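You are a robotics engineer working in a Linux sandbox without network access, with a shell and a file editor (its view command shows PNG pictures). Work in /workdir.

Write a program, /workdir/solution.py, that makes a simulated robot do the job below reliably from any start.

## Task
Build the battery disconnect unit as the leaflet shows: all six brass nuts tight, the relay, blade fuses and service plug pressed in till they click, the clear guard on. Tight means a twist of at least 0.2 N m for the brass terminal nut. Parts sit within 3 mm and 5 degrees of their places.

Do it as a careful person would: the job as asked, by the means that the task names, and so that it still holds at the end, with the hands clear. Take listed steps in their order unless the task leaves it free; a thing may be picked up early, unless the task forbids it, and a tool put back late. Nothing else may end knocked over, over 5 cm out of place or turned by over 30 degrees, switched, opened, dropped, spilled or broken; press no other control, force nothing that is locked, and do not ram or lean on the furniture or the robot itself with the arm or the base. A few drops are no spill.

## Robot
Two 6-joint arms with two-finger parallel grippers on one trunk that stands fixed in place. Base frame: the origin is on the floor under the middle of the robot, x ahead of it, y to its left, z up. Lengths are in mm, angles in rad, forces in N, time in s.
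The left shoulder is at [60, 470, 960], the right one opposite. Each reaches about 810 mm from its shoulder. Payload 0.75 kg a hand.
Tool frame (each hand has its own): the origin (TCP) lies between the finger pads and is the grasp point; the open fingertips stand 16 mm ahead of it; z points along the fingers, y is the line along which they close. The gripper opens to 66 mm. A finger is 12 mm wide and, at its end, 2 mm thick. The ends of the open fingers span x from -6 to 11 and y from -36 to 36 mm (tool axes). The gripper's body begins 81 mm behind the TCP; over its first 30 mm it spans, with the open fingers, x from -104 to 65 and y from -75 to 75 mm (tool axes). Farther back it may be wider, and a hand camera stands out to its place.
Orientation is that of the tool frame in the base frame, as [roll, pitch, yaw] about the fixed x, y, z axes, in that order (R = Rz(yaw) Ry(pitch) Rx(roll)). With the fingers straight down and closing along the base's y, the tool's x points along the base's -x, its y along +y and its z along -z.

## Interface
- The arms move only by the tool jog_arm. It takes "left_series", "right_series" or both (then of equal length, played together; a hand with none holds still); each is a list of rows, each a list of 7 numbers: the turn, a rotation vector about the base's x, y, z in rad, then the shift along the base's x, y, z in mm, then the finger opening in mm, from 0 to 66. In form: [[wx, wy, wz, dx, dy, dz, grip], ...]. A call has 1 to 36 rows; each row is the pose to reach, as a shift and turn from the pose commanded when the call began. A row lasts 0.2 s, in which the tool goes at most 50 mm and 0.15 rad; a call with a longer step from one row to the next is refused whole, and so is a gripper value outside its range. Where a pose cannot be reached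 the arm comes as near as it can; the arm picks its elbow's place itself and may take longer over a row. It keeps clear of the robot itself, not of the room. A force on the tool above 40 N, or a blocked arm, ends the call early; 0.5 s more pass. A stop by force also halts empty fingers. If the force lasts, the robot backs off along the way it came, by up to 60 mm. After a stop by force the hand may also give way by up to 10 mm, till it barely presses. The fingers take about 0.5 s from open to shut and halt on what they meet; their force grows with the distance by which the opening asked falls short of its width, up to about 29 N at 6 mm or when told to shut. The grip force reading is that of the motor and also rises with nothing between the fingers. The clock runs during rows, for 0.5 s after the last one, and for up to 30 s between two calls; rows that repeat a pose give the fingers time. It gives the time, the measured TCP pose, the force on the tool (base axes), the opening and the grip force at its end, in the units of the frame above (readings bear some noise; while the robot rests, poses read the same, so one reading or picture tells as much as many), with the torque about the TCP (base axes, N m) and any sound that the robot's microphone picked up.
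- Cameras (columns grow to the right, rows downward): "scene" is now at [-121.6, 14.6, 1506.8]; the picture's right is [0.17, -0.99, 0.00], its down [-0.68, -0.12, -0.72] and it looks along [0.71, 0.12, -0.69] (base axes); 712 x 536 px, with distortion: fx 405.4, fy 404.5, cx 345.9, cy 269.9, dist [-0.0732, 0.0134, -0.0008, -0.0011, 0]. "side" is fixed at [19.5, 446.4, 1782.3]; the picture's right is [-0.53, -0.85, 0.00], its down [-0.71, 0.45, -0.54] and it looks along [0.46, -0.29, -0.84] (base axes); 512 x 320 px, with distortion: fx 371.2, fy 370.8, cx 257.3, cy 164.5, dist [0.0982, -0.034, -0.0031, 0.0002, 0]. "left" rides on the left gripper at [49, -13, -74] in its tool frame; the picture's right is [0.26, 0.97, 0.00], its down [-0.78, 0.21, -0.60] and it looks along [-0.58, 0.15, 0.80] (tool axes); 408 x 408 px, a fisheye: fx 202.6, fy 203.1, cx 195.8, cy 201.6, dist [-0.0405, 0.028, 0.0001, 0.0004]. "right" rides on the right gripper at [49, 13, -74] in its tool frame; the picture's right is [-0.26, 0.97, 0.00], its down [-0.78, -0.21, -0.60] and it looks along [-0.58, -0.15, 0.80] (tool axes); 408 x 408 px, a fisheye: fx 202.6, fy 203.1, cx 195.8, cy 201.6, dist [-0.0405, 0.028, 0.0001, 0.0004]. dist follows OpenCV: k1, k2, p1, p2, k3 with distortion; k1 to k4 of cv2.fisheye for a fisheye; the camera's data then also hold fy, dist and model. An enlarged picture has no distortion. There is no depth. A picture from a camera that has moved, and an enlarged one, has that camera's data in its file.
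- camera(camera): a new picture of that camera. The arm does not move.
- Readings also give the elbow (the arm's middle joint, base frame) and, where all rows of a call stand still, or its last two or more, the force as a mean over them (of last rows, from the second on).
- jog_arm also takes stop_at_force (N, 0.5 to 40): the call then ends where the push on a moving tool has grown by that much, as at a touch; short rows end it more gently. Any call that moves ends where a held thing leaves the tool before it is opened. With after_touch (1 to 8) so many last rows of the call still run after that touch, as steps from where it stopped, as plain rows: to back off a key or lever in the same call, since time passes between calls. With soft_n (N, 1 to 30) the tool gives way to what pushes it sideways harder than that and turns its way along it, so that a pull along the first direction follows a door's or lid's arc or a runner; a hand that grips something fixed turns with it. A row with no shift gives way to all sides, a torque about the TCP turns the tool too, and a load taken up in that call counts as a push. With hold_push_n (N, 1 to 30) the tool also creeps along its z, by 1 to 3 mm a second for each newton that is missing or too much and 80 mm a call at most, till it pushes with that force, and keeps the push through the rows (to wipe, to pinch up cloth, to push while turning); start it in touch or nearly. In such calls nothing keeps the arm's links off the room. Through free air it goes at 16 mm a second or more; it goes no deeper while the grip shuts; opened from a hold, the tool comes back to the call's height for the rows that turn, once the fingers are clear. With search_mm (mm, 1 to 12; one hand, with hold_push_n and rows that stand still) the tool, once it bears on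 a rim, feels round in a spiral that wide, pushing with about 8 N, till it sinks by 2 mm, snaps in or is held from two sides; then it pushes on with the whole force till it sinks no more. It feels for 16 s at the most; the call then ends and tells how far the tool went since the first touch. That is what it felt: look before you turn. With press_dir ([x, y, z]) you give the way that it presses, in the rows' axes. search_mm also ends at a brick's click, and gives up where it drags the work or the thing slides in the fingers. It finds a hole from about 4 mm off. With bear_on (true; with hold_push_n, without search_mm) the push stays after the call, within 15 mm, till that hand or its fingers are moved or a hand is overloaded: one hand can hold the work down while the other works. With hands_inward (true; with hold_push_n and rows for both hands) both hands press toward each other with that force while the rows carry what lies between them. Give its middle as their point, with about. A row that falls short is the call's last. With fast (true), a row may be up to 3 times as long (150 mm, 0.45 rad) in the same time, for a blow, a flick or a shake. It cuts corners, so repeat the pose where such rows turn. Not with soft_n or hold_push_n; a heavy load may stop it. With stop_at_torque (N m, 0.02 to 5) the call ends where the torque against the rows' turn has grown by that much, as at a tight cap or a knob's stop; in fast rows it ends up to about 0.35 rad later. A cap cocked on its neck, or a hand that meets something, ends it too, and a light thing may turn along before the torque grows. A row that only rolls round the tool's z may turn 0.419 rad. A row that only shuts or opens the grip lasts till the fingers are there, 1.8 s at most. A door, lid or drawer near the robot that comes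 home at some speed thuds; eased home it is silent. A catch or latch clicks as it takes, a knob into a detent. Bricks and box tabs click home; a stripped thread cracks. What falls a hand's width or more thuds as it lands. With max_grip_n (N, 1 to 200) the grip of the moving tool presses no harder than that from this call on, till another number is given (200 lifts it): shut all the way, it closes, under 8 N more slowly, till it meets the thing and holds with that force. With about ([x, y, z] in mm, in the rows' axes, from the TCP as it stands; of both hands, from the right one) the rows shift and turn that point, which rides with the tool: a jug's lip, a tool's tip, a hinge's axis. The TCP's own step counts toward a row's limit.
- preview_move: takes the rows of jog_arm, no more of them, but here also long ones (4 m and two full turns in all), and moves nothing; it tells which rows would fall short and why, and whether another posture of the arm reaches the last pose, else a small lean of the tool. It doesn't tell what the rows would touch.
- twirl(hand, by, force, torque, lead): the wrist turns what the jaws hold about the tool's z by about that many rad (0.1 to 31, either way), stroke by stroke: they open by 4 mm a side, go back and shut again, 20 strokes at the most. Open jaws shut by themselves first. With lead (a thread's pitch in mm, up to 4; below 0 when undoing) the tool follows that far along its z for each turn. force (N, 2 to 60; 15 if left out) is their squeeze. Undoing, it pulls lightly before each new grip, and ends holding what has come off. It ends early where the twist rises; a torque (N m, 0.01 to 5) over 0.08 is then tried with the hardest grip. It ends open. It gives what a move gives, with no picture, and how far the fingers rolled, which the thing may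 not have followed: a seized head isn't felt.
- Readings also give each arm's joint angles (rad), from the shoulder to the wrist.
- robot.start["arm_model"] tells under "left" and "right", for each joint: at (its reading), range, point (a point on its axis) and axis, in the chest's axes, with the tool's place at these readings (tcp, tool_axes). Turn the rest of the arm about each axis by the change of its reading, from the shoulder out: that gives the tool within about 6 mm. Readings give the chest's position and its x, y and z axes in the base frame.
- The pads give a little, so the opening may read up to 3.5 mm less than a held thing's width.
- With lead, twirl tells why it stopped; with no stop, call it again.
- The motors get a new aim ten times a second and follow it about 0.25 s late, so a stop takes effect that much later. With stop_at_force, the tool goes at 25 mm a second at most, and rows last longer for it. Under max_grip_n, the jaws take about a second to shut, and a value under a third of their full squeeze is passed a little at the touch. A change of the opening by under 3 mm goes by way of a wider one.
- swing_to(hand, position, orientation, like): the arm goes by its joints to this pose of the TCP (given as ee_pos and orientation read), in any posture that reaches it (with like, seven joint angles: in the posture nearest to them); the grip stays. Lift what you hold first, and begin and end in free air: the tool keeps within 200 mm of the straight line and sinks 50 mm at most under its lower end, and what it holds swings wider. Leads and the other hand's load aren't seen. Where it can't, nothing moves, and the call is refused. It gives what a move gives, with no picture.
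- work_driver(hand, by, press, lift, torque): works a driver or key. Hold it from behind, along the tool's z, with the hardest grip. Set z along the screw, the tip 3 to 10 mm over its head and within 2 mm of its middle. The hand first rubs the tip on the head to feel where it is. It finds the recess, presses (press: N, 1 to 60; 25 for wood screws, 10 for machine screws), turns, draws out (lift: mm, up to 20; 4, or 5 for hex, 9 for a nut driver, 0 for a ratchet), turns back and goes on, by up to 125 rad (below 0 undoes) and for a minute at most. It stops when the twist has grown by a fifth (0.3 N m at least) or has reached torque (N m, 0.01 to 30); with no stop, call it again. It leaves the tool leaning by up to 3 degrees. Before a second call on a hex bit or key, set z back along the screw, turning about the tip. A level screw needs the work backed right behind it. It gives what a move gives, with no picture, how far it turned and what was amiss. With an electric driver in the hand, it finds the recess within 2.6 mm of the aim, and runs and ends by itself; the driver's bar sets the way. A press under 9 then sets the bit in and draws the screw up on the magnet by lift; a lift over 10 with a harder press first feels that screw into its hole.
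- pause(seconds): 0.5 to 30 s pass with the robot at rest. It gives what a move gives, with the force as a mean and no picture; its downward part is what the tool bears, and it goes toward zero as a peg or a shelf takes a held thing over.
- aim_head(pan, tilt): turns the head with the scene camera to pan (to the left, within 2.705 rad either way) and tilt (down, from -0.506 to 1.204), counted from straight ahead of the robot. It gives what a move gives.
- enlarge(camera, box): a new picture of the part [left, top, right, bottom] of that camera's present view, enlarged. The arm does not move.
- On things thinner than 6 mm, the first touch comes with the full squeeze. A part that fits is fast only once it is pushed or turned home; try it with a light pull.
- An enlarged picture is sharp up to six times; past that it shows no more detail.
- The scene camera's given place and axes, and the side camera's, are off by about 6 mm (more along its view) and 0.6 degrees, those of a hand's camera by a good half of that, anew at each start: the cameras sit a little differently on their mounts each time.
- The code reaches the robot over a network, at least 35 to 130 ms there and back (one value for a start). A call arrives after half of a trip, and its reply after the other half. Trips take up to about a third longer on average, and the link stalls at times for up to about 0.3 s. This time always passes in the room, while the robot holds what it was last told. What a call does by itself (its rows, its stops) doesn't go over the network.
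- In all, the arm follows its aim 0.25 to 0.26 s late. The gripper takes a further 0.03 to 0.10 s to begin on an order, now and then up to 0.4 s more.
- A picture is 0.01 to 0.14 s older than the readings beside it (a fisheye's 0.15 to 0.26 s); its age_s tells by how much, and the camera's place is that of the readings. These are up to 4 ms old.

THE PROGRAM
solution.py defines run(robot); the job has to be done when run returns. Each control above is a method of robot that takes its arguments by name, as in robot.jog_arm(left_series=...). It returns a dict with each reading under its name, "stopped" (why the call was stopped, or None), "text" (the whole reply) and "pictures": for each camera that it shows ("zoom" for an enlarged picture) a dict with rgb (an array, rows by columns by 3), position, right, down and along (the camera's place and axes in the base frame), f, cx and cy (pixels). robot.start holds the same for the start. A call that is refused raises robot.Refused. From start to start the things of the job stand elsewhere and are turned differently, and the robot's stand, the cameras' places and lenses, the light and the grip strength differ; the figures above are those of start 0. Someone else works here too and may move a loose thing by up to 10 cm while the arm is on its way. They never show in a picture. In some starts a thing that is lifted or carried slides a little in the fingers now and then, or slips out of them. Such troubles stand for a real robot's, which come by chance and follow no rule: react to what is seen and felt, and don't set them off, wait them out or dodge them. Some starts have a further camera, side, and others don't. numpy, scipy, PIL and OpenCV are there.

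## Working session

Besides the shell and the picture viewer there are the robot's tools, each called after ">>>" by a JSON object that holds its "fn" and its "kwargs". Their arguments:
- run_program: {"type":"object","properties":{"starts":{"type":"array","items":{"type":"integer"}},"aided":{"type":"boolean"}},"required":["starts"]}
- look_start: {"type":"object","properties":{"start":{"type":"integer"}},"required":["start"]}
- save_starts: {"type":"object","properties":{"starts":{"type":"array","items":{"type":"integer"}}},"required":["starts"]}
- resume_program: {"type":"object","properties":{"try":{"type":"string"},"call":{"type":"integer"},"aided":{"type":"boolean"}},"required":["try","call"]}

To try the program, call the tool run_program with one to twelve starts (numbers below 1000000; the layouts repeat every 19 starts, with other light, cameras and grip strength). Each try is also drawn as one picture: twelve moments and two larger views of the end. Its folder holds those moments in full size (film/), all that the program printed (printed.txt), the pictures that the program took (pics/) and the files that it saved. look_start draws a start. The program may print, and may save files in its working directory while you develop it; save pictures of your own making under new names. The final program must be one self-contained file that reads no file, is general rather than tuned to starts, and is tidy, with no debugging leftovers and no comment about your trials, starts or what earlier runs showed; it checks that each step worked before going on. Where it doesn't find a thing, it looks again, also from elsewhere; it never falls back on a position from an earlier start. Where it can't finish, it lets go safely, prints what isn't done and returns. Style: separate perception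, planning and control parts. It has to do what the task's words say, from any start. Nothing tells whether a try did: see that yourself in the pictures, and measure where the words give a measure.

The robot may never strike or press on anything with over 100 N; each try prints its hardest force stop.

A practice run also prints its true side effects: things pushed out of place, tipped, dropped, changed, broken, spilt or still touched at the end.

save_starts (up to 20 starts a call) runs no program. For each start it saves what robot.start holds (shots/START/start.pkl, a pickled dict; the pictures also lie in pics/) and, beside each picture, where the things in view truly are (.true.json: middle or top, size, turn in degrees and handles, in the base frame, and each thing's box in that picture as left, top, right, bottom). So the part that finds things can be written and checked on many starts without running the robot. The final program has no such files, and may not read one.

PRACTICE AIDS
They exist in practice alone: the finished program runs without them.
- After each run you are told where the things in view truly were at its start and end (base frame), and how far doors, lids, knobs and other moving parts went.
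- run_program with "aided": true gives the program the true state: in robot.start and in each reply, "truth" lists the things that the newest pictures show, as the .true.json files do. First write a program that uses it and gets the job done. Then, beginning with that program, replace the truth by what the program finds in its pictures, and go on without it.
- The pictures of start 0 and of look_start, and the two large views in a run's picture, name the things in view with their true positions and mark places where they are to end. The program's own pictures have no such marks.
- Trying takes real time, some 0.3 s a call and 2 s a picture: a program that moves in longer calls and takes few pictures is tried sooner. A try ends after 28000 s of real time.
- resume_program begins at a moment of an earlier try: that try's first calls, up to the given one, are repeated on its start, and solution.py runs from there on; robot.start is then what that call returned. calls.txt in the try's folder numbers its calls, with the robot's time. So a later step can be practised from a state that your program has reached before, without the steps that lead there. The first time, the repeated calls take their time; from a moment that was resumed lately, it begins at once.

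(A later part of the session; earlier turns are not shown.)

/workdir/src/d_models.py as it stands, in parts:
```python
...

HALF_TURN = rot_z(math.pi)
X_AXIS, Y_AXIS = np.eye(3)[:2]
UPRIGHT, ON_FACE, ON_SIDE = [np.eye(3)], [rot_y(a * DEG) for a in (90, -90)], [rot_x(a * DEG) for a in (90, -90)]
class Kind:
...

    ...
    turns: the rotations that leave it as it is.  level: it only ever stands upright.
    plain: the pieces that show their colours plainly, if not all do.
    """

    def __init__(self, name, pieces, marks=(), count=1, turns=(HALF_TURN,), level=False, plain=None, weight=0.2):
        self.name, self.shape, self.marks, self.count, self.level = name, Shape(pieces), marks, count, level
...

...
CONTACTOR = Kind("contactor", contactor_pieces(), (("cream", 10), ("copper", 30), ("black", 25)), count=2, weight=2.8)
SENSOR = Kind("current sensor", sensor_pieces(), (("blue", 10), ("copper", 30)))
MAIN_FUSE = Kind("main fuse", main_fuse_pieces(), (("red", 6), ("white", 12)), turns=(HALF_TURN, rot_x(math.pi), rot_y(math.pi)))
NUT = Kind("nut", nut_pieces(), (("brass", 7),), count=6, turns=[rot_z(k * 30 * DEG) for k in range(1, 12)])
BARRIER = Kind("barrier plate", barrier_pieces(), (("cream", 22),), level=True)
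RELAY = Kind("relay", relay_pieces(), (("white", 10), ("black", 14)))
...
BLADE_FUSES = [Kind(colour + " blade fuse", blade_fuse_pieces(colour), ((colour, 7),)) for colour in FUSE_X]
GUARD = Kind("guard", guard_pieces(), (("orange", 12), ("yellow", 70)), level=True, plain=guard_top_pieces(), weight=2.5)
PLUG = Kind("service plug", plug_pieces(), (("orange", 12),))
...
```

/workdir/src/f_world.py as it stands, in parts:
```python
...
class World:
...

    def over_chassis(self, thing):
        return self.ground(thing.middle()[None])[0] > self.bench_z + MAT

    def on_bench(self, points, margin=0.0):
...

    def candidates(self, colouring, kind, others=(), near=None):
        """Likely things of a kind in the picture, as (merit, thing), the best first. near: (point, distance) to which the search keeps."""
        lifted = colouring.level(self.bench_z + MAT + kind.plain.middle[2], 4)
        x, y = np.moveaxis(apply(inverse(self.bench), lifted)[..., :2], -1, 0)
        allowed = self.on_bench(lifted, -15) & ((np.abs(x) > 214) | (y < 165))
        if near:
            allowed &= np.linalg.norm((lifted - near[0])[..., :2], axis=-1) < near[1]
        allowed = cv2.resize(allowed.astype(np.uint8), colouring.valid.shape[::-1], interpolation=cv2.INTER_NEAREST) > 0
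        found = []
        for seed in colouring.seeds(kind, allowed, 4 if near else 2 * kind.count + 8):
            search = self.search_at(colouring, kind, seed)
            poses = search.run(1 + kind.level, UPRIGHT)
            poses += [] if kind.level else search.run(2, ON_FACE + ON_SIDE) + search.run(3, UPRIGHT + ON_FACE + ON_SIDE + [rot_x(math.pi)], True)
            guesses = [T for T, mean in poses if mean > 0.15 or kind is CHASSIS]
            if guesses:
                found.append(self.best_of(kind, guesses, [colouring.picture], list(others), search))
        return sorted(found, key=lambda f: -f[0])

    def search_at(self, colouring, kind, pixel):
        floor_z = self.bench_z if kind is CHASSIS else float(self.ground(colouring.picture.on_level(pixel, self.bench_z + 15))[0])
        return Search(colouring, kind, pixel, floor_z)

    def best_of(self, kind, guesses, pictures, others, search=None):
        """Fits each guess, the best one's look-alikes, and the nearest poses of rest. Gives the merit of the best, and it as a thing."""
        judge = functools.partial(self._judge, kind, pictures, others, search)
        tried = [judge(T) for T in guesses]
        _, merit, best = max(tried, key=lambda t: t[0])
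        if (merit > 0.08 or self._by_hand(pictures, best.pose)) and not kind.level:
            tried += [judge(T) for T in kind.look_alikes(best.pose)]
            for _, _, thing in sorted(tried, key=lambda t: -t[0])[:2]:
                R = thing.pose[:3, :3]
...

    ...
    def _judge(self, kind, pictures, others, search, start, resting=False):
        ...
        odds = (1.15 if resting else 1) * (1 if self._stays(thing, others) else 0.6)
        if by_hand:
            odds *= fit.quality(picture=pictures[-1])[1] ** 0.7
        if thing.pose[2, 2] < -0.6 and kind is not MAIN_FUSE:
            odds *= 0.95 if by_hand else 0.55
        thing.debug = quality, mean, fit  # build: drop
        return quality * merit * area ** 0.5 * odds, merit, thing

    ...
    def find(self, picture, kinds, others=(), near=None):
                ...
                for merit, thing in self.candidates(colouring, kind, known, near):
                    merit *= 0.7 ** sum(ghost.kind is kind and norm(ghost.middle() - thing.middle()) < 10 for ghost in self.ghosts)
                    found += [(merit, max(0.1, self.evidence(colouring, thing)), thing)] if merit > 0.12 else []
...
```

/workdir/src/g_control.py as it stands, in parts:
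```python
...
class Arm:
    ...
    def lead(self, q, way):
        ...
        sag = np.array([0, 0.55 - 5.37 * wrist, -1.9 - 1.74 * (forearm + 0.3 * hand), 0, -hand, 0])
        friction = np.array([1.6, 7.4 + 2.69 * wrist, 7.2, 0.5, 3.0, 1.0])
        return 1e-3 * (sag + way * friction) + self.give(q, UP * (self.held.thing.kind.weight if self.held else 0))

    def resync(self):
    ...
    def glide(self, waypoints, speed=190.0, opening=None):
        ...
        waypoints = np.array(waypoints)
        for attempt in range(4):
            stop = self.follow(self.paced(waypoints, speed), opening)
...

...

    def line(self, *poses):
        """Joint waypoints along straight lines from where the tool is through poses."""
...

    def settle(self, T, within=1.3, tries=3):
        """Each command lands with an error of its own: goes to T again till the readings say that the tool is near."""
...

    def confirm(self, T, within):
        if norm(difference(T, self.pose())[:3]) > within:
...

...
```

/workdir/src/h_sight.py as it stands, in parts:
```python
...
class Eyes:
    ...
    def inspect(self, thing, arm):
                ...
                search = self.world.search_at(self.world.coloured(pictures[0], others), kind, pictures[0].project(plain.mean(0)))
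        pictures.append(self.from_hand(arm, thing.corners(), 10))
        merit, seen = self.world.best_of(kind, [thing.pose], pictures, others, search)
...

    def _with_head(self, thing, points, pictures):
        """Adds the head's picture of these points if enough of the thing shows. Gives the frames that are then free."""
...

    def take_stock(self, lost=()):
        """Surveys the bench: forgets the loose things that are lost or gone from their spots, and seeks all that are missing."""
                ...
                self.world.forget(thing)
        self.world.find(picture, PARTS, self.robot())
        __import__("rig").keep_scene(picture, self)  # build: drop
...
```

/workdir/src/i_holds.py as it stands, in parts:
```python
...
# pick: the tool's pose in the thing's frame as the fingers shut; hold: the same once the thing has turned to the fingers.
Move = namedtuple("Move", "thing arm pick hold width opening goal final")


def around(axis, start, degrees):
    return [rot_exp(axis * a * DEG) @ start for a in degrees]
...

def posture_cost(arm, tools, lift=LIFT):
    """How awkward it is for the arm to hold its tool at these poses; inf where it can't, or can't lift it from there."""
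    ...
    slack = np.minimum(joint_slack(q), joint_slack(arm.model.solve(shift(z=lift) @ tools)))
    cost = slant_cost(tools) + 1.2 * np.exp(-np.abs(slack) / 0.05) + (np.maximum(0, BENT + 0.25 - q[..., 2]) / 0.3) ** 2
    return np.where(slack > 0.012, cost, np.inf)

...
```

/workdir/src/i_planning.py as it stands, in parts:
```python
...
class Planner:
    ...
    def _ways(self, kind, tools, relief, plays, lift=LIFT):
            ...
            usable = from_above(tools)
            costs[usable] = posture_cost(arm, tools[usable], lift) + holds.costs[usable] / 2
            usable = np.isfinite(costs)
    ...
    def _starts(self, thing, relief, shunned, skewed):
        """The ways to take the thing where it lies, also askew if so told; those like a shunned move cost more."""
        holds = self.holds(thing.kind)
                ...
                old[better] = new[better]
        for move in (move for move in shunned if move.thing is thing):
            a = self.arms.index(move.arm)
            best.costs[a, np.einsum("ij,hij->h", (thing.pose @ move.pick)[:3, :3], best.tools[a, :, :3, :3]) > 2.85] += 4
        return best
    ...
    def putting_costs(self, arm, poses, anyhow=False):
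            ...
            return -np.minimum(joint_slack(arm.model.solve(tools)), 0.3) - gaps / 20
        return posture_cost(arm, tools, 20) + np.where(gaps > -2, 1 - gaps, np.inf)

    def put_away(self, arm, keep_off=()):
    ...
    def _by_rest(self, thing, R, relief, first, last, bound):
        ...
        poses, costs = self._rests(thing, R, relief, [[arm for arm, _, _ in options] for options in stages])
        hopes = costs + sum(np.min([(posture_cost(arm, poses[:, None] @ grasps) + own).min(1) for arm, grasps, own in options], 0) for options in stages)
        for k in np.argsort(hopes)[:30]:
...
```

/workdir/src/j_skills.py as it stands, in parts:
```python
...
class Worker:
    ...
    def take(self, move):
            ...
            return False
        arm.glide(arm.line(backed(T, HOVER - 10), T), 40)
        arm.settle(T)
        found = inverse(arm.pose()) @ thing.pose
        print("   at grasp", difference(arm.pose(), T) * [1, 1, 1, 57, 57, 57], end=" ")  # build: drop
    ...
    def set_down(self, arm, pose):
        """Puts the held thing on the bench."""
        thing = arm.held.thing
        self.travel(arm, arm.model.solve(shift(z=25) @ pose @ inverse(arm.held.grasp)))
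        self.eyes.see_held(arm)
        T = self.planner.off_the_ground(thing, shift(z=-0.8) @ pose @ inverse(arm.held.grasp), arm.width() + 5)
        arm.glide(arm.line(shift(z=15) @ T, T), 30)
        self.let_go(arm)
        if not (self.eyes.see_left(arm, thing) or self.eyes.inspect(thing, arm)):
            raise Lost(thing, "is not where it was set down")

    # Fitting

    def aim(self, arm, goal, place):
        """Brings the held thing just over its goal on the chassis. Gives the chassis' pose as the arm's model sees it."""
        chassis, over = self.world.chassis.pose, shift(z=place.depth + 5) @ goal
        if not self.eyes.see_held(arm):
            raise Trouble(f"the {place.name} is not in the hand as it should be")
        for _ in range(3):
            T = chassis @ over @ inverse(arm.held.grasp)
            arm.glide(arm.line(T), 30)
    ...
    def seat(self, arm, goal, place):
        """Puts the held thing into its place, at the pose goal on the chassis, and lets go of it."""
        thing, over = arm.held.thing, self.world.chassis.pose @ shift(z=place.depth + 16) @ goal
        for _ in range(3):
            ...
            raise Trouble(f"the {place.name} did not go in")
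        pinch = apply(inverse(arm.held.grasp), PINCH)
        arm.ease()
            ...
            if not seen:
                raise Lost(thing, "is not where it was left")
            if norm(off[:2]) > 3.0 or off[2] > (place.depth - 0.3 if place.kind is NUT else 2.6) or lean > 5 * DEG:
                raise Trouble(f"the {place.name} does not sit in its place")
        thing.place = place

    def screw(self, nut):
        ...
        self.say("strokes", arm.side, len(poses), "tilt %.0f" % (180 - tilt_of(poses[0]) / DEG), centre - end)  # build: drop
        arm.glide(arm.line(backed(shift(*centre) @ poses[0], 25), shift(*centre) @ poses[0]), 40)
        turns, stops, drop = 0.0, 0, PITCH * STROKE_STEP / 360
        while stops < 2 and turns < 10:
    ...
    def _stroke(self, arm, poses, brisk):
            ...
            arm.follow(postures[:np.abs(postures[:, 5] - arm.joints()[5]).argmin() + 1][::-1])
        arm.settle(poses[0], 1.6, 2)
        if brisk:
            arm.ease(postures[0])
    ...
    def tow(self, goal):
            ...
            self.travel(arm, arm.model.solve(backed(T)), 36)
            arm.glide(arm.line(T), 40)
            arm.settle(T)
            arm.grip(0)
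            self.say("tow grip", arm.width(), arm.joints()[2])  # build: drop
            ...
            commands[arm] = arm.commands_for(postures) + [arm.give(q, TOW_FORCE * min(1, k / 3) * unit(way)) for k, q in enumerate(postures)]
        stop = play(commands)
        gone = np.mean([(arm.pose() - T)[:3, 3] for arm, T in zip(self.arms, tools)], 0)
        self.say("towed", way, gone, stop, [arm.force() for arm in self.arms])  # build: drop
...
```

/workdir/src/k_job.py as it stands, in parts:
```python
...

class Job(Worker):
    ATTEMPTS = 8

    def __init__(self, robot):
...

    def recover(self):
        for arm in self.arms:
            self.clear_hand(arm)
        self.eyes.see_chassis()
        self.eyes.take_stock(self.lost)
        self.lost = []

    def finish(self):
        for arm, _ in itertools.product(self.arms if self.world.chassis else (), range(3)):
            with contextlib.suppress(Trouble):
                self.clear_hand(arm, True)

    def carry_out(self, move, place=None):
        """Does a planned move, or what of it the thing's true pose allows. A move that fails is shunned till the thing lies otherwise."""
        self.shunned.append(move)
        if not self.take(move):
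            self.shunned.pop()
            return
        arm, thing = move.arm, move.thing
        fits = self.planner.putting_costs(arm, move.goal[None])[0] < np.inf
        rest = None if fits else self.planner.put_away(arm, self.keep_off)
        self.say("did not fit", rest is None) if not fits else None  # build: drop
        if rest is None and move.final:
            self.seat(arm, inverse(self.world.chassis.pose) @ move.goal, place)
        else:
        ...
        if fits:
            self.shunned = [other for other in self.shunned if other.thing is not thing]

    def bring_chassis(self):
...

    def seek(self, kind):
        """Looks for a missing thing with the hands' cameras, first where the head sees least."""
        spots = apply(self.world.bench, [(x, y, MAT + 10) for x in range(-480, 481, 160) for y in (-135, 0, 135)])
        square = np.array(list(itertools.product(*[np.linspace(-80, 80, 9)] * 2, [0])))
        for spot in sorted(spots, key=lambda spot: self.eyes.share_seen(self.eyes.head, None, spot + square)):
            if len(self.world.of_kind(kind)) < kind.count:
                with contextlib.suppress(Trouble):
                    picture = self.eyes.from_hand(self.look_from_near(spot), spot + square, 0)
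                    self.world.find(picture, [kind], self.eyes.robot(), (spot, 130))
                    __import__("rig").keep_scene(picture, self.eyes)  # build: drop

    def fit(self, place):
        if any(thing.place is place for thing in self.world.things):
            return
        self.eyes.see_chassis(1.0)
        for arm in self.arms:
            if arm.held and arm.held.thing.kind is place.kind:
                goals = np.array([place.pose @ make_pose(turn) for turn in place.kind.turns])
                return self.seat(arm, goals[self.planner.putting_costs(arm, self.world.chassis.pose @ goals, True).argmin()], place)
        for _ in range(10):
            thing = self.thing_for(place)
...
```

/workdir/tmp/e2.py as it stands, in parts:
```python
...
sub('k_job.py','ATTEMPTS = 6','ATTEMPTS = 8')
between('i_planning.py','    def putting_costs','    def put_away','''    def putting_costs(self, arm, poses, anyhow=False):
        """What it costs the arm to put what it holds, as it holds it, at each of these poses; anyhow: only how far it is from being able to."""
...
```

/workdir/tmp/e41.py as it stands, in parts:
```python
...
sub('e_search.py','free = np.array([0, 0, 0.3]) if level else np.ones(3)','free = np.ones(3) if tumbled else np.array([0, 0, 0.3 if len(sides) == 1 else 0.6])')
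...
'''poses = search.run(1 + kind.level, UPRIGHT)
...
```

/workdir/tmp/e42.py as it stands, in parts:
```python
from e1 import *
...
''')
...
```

```bash
cd /workdir && cat > tmp/ed.py <<'EOF'
from e1 import *
# weights
sub('d_models.py','''(("blue", 10), ("copper", 30)))''','''(("blue", 10), ("copper", 30)), weight=0.8)''')
sub('d_models.py','''turns=(HALF_TURN, rot_x(math.pi), rot_y(math.pi)))''','''turns=(HALF_TURN, rot_x(math.pi), rot_y(math.pi)), weight=1.2)''')
sub('d_models.py','''(("cream", 22),), level=True)''','''(("cream", 22),), level=True, weight=0.6)''')
sub('d_models.py','''weight=2.5''','''weight=2.2''')
sub('d_models.py','''level=False, plain=None, weight=0.2''','''level=False, plain=None, weight=0.3''')
sub('d_models.py','''HALF_TURN = rot_z(math.pi)
''','''HALF_TURN, QUARTER_TURN = rot_z(math.pi), make_pose(rot_z(math.pi / 2))
''')
sub('d_models.py','''    plain: the pieces that show their colours plainly, if not all do.
''','''    plain: the pieces that show their colours plainly, if not all do.  weight: in N.
''')
# control
sub('g_control.py','''        friction = np.array([1.6, 7.4 + 2.69 * wrist, 7.2, 0.5, 3.0, 1.0])
        return 1e-3 * (sag + way * friction) + self.give(q, UP * (self.held.thing.kind.weight if self.held else 0))
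''','''        friction = np.array([2.4, 7.4 + 2.69 * wrist, 7.2, 2.5, 3.6, 2.8])
        load = self.give(q, UP * (self.held.thing.kind.weight if self.held else 0))
        return 1e-3 * (sag + way * friction) + load + 0.45 * way * np.abs(load)
''')
between('g_control.py','        for attempt in range(4):','    def line(self','''        for attempt in range(7):
            stop = self.follow(self.paced(waypoints, speed), opening)
            if not stop:
                return self.confirm(self.model.pose(waypoints[-1]), 12.0)
            if attempt > 1 and self.joints()[2] > BENT + 0.3:
                break
            waypoints, speed = waypoints[np.abs(waypoints - self.joints()).sum(1).argmin():], 20 if attempt % 2 else 10
            if attempt and self.joints()[2] < BENT + 0.15 and waypoints[:, 2].max() > self.joints()[2] + 0.05:
                self._bend_elbow()
                waypoints = waypoints[np.argmax(np.r_[waypoints[:-1, 2] > self.joints()[2], True]):]
        raise Trouble(f"the {self.side} arm was stopped: {stop}")

    def _bend_elbow(self):
        """Lifts by the shoulder while the elbow opens, then bends the elbow while the shoulder sinks: so their friction cancels in the reading."""
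        for step in ((-0.19, -0.05), (0.03, 0.25)):
            if self.follow(np.linspace(self.joints(), self.joints() + (0, *step, 0, -sum(step), 0), 8)[1:]):
                break

''')
between('g_control.py','    def settle(self','    def confirm(','''    def approach(self, T, start):
        """Comes to T along the fingers, from so far back. Each command lands with an error of its own, so after a bad one it comes again."""
        aim = T
        for back in (start, 12, 12):
            self.glide(self.line(aim @ shift(z=-back), aim), 40)
            miss = difference(T, self.pose())
            if norm(miss[:3]) < 2.4:
                break
            aim = nudge(aim, 0.5 * miss)
        self.confirm(T, 5.0)

''')
sub('j_skills.py','''        arm.glide(arm.line(backed(T, HOVER - 10), T), 40)
        arm.settle(T)
''','''        arm.approach(T, HOVER - 10)
''')
sub('j_skills.py','''            arm.glide(arm.line(T), 40)
            arm.settle(T)
''','''            arm.approach(T, HOVER - 10)
''')
sub('j_skills.py','''        arm.glide(arm.line(backed(shift(*centre) @ poses[0], 25), shift(*centre) @ poses[0]), 40)
''','''        arm.approach(shift(*centre) @ poses[0], 25)
''')
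sub('j_skills.py','''        arm.settle(poses[0], 1.6, 2)
''','''        if norm(difference(poses[0], arm.pose())[:3]) > 3.5:
            arm.approach(poses[0], 8)
''')
sub('j_skills.py','''        stop = play(commands)
''','''        stop = play(commands)  # build: as play(commands)
''')
# relay and nut
between('j_skills.py','        thing, over = arm.held.thing, self.world','        pinch = apply(','''        thing = arm.held.thing
        for _ in range(4):
            over = self.world.chassis.pose @ shift(z=place.depth + 16) @ goal
            self.travel(arm, arm.model.solve(over @ inverse(arm.held.grasp)))
            chassis = self.aim(arm, goal, place)
            self.link.sounds.clear()
            entered = self.enter(arm, chassis, goal, place)
            if entered and self.push_home(arm, chassis, goal, place):
                break
            arm.glide(arm.line(shift(z=(over - thing.pose)[2, 3]) @ arm.pose()), 30)
            if place.kind is RELAY and not entered:     # from above, it doesn't show which way its blades run
                arm.held, thing.pose = arm.held._replace(grasp=arm.held.grasp @ QUARTER_TURN), thing.pose @ QUARTER_TURN
                cost, goal = self.planner.goal_as_held(arm, place)
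                if cost == np.inf:
                    raise Trouble("the relay has to be taken anew, to go in a quarter turn round")
        else:
            raise Trouble(f"the {place.name} did not go in")
''')
sub('j_skills.py','''                raise Lost(thing, "is not where it was left")
''','''                raise Lost(thing, "is not where it was left")
            if place.kind is NUT and off[2] < -1.5:
                thing.pose = NUT.look_alikes(thing.pose)[0]
                raise Trouble(f"the {place.name} is upside down")
''')
sub('i_planning.py','''        return posture_cost(arm, tools, 20) + np.where(gaps > -2, 1 - gaps, np.inf)
''','''        return posture_cost(arm, tools, 20, arm.held.thing.kind.weight) + np.where(gaps > -2, 1 - gaps, np.inf)

    def goal_as_held(self, arm, place, anyhow=False):
        """The least cost of putting the held thing into its place, and the pose on the chassis that has it."""
        goals = np.array([place.pose @ make_pose(turn) for turn in place.kind.turns])
        costs = self.putting_costs(arm, self.world.chassis.pose @ goals, anyhow)
        return costs.min(), goals[costs.argmin()]
''')
sub('k_job.py','''                goals = np.array([place.pose @ make_pose(turn) for turn in place.kind.turns])
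                return self.seat(arm, goals[self.planner.putting_costs(arm, self.world.chassis.pose @ goals, True).argmin()], place)
''','''                return self.seat(arm, self.planner.goal_as_held(arm, place, True)[1], place)
''')
sub('i_holds.py','def posture_cost(arm, tools, lift=LIFT):','def posture_cost(arm, tools, lift=LIFT, weight=0.0):')
sub('i_holds.py','''    cost = slant_cost(tools) + 1.2 * np.exp(-np.abs(slack) / 0.05) + (np.maximum(0, BENT + 0.25 - q[..., 2]) / 0.3) ** 2
''','''    stretch = (np.maximum(0, BENT + 0.25 - q[..., 2]) / 0.3) ** 2 + weight * (np.maximum(0, BENT + 0.1 - q[..., 2]) / 0.3) ** 2
    cost = slant_cost(tools) + 1.2 * np.exp(-np.abs(slack) / 0.05) + stretch
''')
sub('i_planning.py','posture_cost(arm, tools[usable], lift) +','posture_cost(arm, tools[usable], lift, kind.weight) +')
sub('i_planning.py','posture_cost(arm, poses[:, None] @ grasps) +','posture_cost(arm, poses[:, None] @ grasps, LIFT, kind.weight) +')
sub('i_planning.py','for move in (move for move in shunned if move.thing is thing):','for move in (move for move in shunned if move.thing.kind is thing.kind and norm(move.spot - thing.middle()) < 15):')
sub('i_planning.py','best.costs[a, np.einsum("ij,hij->h", (thing.pose @ move.pick)[:3, :3], best.tools[a, :, :3, :3]) > 2.85] += 4','best.costs[a, np.einsum("ij,hij->h", move.axes, best.tools[a, :, :3, :3]) > 2.85] += 4')
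sub('i_planning.py','move.thing.kind is thing.kind','move.kind is thing.kind')
sub('i_planning.py','for move in (move for move in shunned if move.kind is thing.kind and norm(move.spot - thing.middle()) < 15):','for tried in (tried for tried in shunned if tried.kind is thing.kind and norm(tried.spot - thing.middle()) < 15):')
sub('i_planning.py','self.arms.index(move.arm)','self.arms.index(tried.arm)')
sub('i_planning.py','move.axes','tried.axes')
sub('i_planning.py','those like a shunned move cost more','those like a shunned attempt cost more')
sub('i_holds.py','''Move = namedtuple("Move", "thing arm pick hold width opening goal final")
''','''Move = namedtuple("Move", "thing arm pick hold width opening goal final")
# A thing of this kind, at this spot, was to be taken by this arm with its tool's axes so.
Attempt = namedtuple("Attempt", "kind spot arm axes")
''')
between('k_job.py','        self.shunned.append(move)','        fits = self','''        arm, thing = move.arm, move.thing
        self.shunned.append(Attempt(thing.kind, thing.middle(), arm, (thing.pose @ move.pick)[:3, :3]))
        if not self.take(move):
            self.shunned.pop()
            return
''')
sub('k_job.py','''            self.shunned = [other for other in self.shunned if other.thing is not thing]
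''','''            self.shunned.pop()
''')
sub('k_job.py','A move that fails is shunned till the thing lies otherwise.','A way of taking it that fails is shunned at that spot.')
# inspect
between('h_sight.py','        pictures.append(self.from_hand(arm, thing.corners(), 10))','    def _with_head','''        near = self.from_hand(arm, thing.corners(), 10)
        sought = self.world.candidates(self.world.coloured(near, others), kind, others, (thing.middle(), 22))
        merit, seen = self.world.best_of(kind, [thing.pose] + [found.pose for _, found in sought[:1]], pictures + [near], others, search)
        self.note(seen.debug[2], f"inspect {kind.name} {merit:.2f}")  # build: drop
        if merit < (0.1 if search else 0.18):
            return False
        alike = [seen.pose, seen.pose @ QUARTER_TURN] if kind is RELAY and seen.pose[2, 2] > 0.7 else [seen.pose]
        thing.pose = kind.nearest(min(alike, key=lambda T: kind.off(T, thing.pose)[1]), thing.pose)
        return True

''')
sub('f_world.py','odds *= 0.95 if by_hand else 0.55','odds *= 1.0 if by_hand else 0.55')
sub('f_world.py','''        if by_hand:
            odds *= fit.quality(picture=pictures[-1])[1] ** 0.7
        if thing.pose[2, 2] < -0.6 and kind is not MAIN_FUSE:
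            odds *= 1.0 if by_hand else 0.55
''','''        if by_hand:
            odds *= fit.quality(picture=pictures[-1])[1] ** 0.7     # the more edges it accounts for, the better
        elif thing.pose[2, 2] < -0.6 and kind is not MAIN_FUSE:
            odds *= 0.55
''')
between('f_world.py','    def candidates(','    def best_of(','''    def candidates(self, colouring, kind, others=(), near=None):
        """Likely things of a kind in the picture, as (merit, thing), the best first. near: (point, distance) to which the search keeps."""
        lifted = colouring.level(near[0][2] if near else self.bench_z + MAT + kind.plain.middle[2], 4)
        x, y = np.moveaxis(apply(inverse(self.bench), lifted)[..., :2], -1, 0)
        allowed = self.on_bench(lifted, -15) & ((np.abs(x) > 214) | (y < 165))
        if near:
            allowed &= np.linalg.norm(lifted - near[0], axis=-1) < near[1] + kind.plain.radius / 2
        allowed = cv2.resize(allowed.astype(np.uint8), colouring.valid.shape[::-1], interpolation=cv2.INTER_NEAREST) > 0
        found = []
        for seed in colouring.seeds(kind, allowed, 3 if near else 2 * kind.count + 8):
            for floor_z in self.floors(colouring.picture, kind, seed)[:None if near else 1]:
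                search = Search(colouring, kind, seed, floor_z)
                poses = search.run(1 + kind.level, UPRIGHT)
                poses += [] if kind.level else search.run(2, ON_FACE + ON_SIDE) + search.run(3, UPRIGHT + ON_FACE + ON_SIDE + [rot_x(math.pi)], True)
                guesses = [T for T, mean in poses if mean > 0.15 or kind is CHASSIS]
                if guesses:
                    found.append(self.best_of(kind, guesses, [colouring.picture], list(others), search))
        return sorted(found, key=lambda f: -f[0])

    def floors(self, picture, kind, pixel):
        """The heights at which a thing seen at a pixel may rest: on the ground, or on what stands on the chassis."""
        if kind is CHASSIS:
            return [self.bench_z]
        under = lambda z: self.ground(picture.on_level(pixel, z + 15))[0]
        return [under(self.bench_z)] + [z for z in self.bench_z + np.arange(FLOOR + 15, 80, 15) if under(z) > self.bench_z + MAT]

    def search_at(self, colouring, kind, pixel):
        return Search(colouring, kind, pixel, self.floors(colouring.picture, kind, pixel)[0])

''')
sub('f_world.py','''    def over_chassis(self, thing):
        return self.ground(thing.middle()[None])[0] > self.bench_z + MAT
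''','''    def over_chassis(self, thing, margin=0.0):
        return (np.abs(apply(inverse(self.chassis.pose), thing.middle())[:2]) < CHASSIS.shape.bounds[1, :2] + margin).all()
''')
sub('f_world.py','merit *= 0.7 ** sum(','merit *= 0.55 ** sum(')
between('h_sight.py','    def take_stock(self','        self.world.find(picture, PARTS','''    def take_stock(self):
        """Surveys the bench: forgets the loose things that are gone from their spots, and seeks all that are missing."""
        picture, held = self.survey(), [arm.held.thing for arm in self.arms if arm.held]
        for thing in [thing for thing in self.world.things if not thing.place and thing not in held]:
            others = [body for body in self.scene() if body is not thing]
            if self.share_seen(self.head, thing) > 0.5 and not self.world.shows(picture, thing, others):
                print("   gone:", thing.kind.name)  # build: drop
                self.world.forget(thing)
''')
between('k_job.py','    def recover(self):','    def finish(','''    def recover(self):
        lost = [thing for thing in self.world.things if thing in self.lost]
        for thing in lost:
            self.world.forget(thing)
        for arm in self.arms:
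            self.clear_hand(arm)
        self.eyes.see_chassis()
        for thing in lost:
            if self.world.over_chassis(thing, 40):
                self.look_for(thing.kind, np.r_[thing.middle()[:2], self.world.bench_z + 45])
        self.make_way()
        self.eyes.take_stock()

''')
between('k_job.py','    def seek(self','    def fit(self','''    def seek(self, kind):
        """Looks for a missing thing with the hands' cameras: on the chassis, then on the bench, first where the head sees least."""
        self.world.ghosts.clear()
        spots = apply(self.world.bench, [(x, y, MAT + 10) for x in range(-480, 481, 160) for y in (-135, 0, 135)])
        spots = sorted(spots, key=lambda spot: self.eyes.share_seen(self.eyes.head, None, spot + PATCH))
        for spot in [*apply(self.world.chassis.pose, [(x, y, 45) for x in (-70, 70) for y in (-50, 50)]), *spots]:
            if len(self.world.of_kind(kind)) < kind.count:
                self.look_for(kind, spot)

    def look_for(self, kind, spot):
        with contextlib.suppress(Trouble):
            picture = self.eyes.from_hand(self.look_from_near(spot), spot + PATCH, 0)
            self.world.find(picture, [kind], self.eyes.robot(), (spot, 120))
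            __import__("rig").keep_scene(picture, self.eyes)  # build: drop

''')
sub('k_job.py','''

class Job(Worker):''','''
PATCH = np.array(list(itertools.product(*[np.linspace(-80, 80, 9)] * 2, [0])))      # what one look from near takes in, round a spot


class Job(Worker):''')
EOF
cd tmp && python3 ed.py && cd .. && cat dev/build.py | head -50; grep -n "lost" src/k_job.py; ./py -c "
from offline import *
for n in range(19):
    W=world(n); print(n,[t.kind.name for t in W.things if W.over_chassis(t)],end='; ')"
```

```text
"""joins src/*.py into one self-contained file"""
import re,sys,ast
ORDER='a_geometry b_kinematics c_fitting d_models e_search f_world g_control h_sight i_holds i_planning j_skills k_job'.split()
body,imports=[],[]
for m in ORDER:
    lines=[]
    for l in open(f'/workdir/src/{m}.py').read().split('\n'):
        if l.endswith('# build: drop'): continue
        if l.endswith('# build: import') or re.match(r'(import|from) ',l): imports.append(l.split('  #')[0]); continue
        lines.append(l)
    body.append('\n'.join(lines).strip('\n'))
third=lambda l:l.split()[1].split('.')[0] in ('numpy','scipy','cv2')
key=lambda l:(l.startswith('from'),l.split()[1])
imports=set(imports)
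head=open('/workdir/src/head.txt').read()+'\n'+'\n'.join(sorted((l for l in imports if not third(l)),key=key))+'\n\n'+'\n'.join(sorted(filter(third,imports),key=key))
text=head+'\n\n'+'\n\n\n'.join(body)+'\n'
text=re.sub(r'\n{4,}','\n\n\n',text); text=re.sub(r'\n{3}(    )',r'\n\n\1',text)
tree=ast.parse(text)
for f in ast.walk(tree):
    if isinstance(f,ast.FunctionDef):
        st={n.id for n in ast.walk(f) if isinstance(n,ast.Name) and isinstance(n.ctx,ast.Store)}|{a.arg for a in f.args.args}
        ld={n.id for n in ast.walk(f) if isinstance(n,ast.Name) and isinstance(n.ctx,ast.Load)}
        un=[n for n in st-ld if n not in ('_','self')]
        if un: print('unused in',f.name,un)
names=[n.name for n in ast.walk(tree) if isinstance(n,(ast.FunctionDef,ast.ClassDef))]+[t.id for n in tree.body if isinstance(n,ast.Assign) for x in n.targets for t in ast.walk(x) if isinstance(t,ast.Name)]
print('never used:',[n for n in set(names) if len(re.findall(r'\b'+n+r'\b',text))<2 and not n.startswith('__')])
print('suspect:',[l.strip()[:70] for l in text.split('\n') if re.search(r'debug|\.say\(|rig\b|\.note\(|build:',l)])
out=sys.argv[1] if len(sys.argv)>1 else '/workdir/solution.py'
open(out,'w').write(text); print(out,len(text.split('\n')),'lines, longest',max(map(len,text.split('\n'))))
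16:        self.done, self.shunned, self.keep_off, self.lost = [], [], [], []
66:                self.lost += [trouble.thing] if isinstance(trouble, Lost) else []
83:        lost = [thing for thing in self.world.things if thing in self.lost]
84:        for thing in lost:
89:        for thing in lost:
0 []; 1 []; 2 []; 3 []; 4 []; 5 []; 6 []; 7 []; 8 []; 9 []; 10 []; 11 []; 12 []; 13 []; 14 []; 15 []; 16 []; 17 []; 18 []; 
```

```bash
cd /workdir; ls; ls src tmp dev | head -150; wc -l src/*; cat tmp/stub.py; cat dev/build.py
```

```text
dev
mont.py
old
pics
py
runs
shots
solution.py
src
start0
tmp
dev:
__pycache__
build.py
bundle.py
hx.py
inspset.py
kin.py
offline.py
params.json
pmodels.py
rig.py
scenes.py
sol_full.py
viz.py

src:
__pycache__
a_geometry.py
b_kinematics.py
c_fitting.py
d_models.py
e_search.py
f_world.py
g_control.py
h_sight.py
head.txt
i_holds.py
i_planning.py
j_skills.py
k_job.py

tmp:
a.png
a.py
all.sh
all_truth.txt
b.png
built.py
c1.py
c2.py
c3.py
c4.py
cal.pkl
calres.pkl
cat.py
crop.py
d1.txt
d1_old.txt
d2.txt
d2_old.txt
det.sh
det0.pkl
det0.png
det1.pkl
det10.pkl
det10.png
det11.pkl
det11.png
det12.pkl
det13.pkl
det13.png
det14.pkl
det15.pkl
det16.pkl
det17.pkl
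det18.pkl
det2.pkl
det3.pkl
det4.pkl
det4.png
det5.pkl
det6.pkl
det7.pkl
det8.pkl
det8.png
det9.pkl
e1.py
e2.py
e3.py
e40.py
e41.py
e42.py
ed.py
f1.py
f2.py
f3.py
f4.py
h1.py
k1.py
k2.py
keep.pkl
l1.py
l2.py
l3.py
lag.pkl
lg.sh
m0.png
m1.png
m2.png
m3.png
m4.png
mkworlds.py
n1.py
n2.py
n3.py
o1
o1.txt
o2
o2.txt
p1.py
p2.py
p3.py
pa.txt
pb.txt
poses.pkl
r13.png
r16.png
r8.png
r9.png
rect.py
ref
scene0.pkl
scene1.pkl
scene10.pkl
scene11.pkl
scene12.pkl
scene13.pkl
scene14.pkl
scene15.pkl
scene16.pkl
scene17.pkl
scene18.pkl
scene2.pkl
scene3.pkl
scene4.pkl
scene5.pkl
scene6.pkl
scene7.pkl
scene8.pkl
scene9.pkl
scenes.pkl
st0.png
st0_s.png
st10.png
st10_s.png
st4.png
st4_s.png
st8.png
st8_s.png
stitch.py
      0 src/__pycache__
    326 src/a_geometry.py
    128 src/b_kinematics.py
    275 src/c_fitting.py
    199 src/d_models.py
    212 src/e_search.py
    254 src/f_world.py
    238 src/g_control.py
    186 src/h_sight.py
      6 src/head.txt
    191 src/i_holds.py
    340 src/i_planning.py
    276 src/j_skills.py
    192 src/k_job.py
   2823 total
import sys; sys.path.insert(0,'/workdir/dev')
from rig import *
def run(robot):
    go(Job(robot))
"""joins src/*.py into one self-contained file"""
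import re,sys,ast
ORDER='a_geometry b_kinematics c_fitting d_models e_search f_world g_control h_sight i_holds i_planning j_skills k_job'.split()
body,imports=[],[]
for m in ORDER:
    lines=[]
    for l in open(f'/workdir/src/{m}.py').read().split('\n'):
        if l.endswith('# build: drop'): continue
        if l.endswith('# build: import') or re.match(r'(import|from) ',l): imports.append(l.split('  #')[0]); continue
        lines.append(l)
    body.append('\n'.join(lines).strip('\n'))
third=lambda l:l.split()[1].split('.')[0] in ('numpy','scipy','cv2')
key=lambda l:(l.startswith('from'),l.split()[1])
imports=set(imports)
head=open('/workdir/src/head.txt').read()+'\n'+'\n'.join(sorted((l for l in imports if not third(l)),key=key))+'\n\n'+'\n'.join(sorted(filter(third,imports),key=key))
text=head+'\n\n'+'\n\n\n'.join(body)+'\n'
text=re.sub(r'\n{4,}','\n\n\n',text); text=re.sub(r'\n{3}(    )',r'\n\n\1',text)
tree=ast.parse(text)
for f in ast.walk(tree):
    if isinstance(f,ast.FunctionDef):
        st={n.id for n in ast.walk(f) if isinstance(n,ast.Name) and isinstance(n.ctx,ast.Store)}|{a.arg for a in f.args.args}
        ld={n.id for n in ast.walk(f) if isinstance(n,ast.Name) and isinstance(n.ctx,ast.Load)}
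        un=[n for n in st-ld if n not in ('_','self')]
        if un: print('unused in',f.name,un)
names=[n.name for n in ast.walk(tree) if isinstance(n,(ast.FunctionDef,ast.ClassDef))]+[t.id for n in tree.body if isinstance(n,ast.Assign) for x in n.targets for t in ast.walk(x) if isinstance(t,ast.Name)]
print('never used:',[n for n in set(names) if len(re.findall(r'\b'+n+r'\b',text))<2 and not n.startswith('__')])
print('suspect:',[l.strip()[:70] for l in text.split('\n') if re.search(r'debug|\.say\(|rig\b|\.note\(|build:',l)])
out=sys.argv[1] if len(sys.argv)>1 else '/workdir/solution.py'
open(out,'w').write(text); print(out,len(text.split('\n')),'lines, longest',max(map(len,text.split('\n'))))wc: src/__pycache__: Is a directory
```

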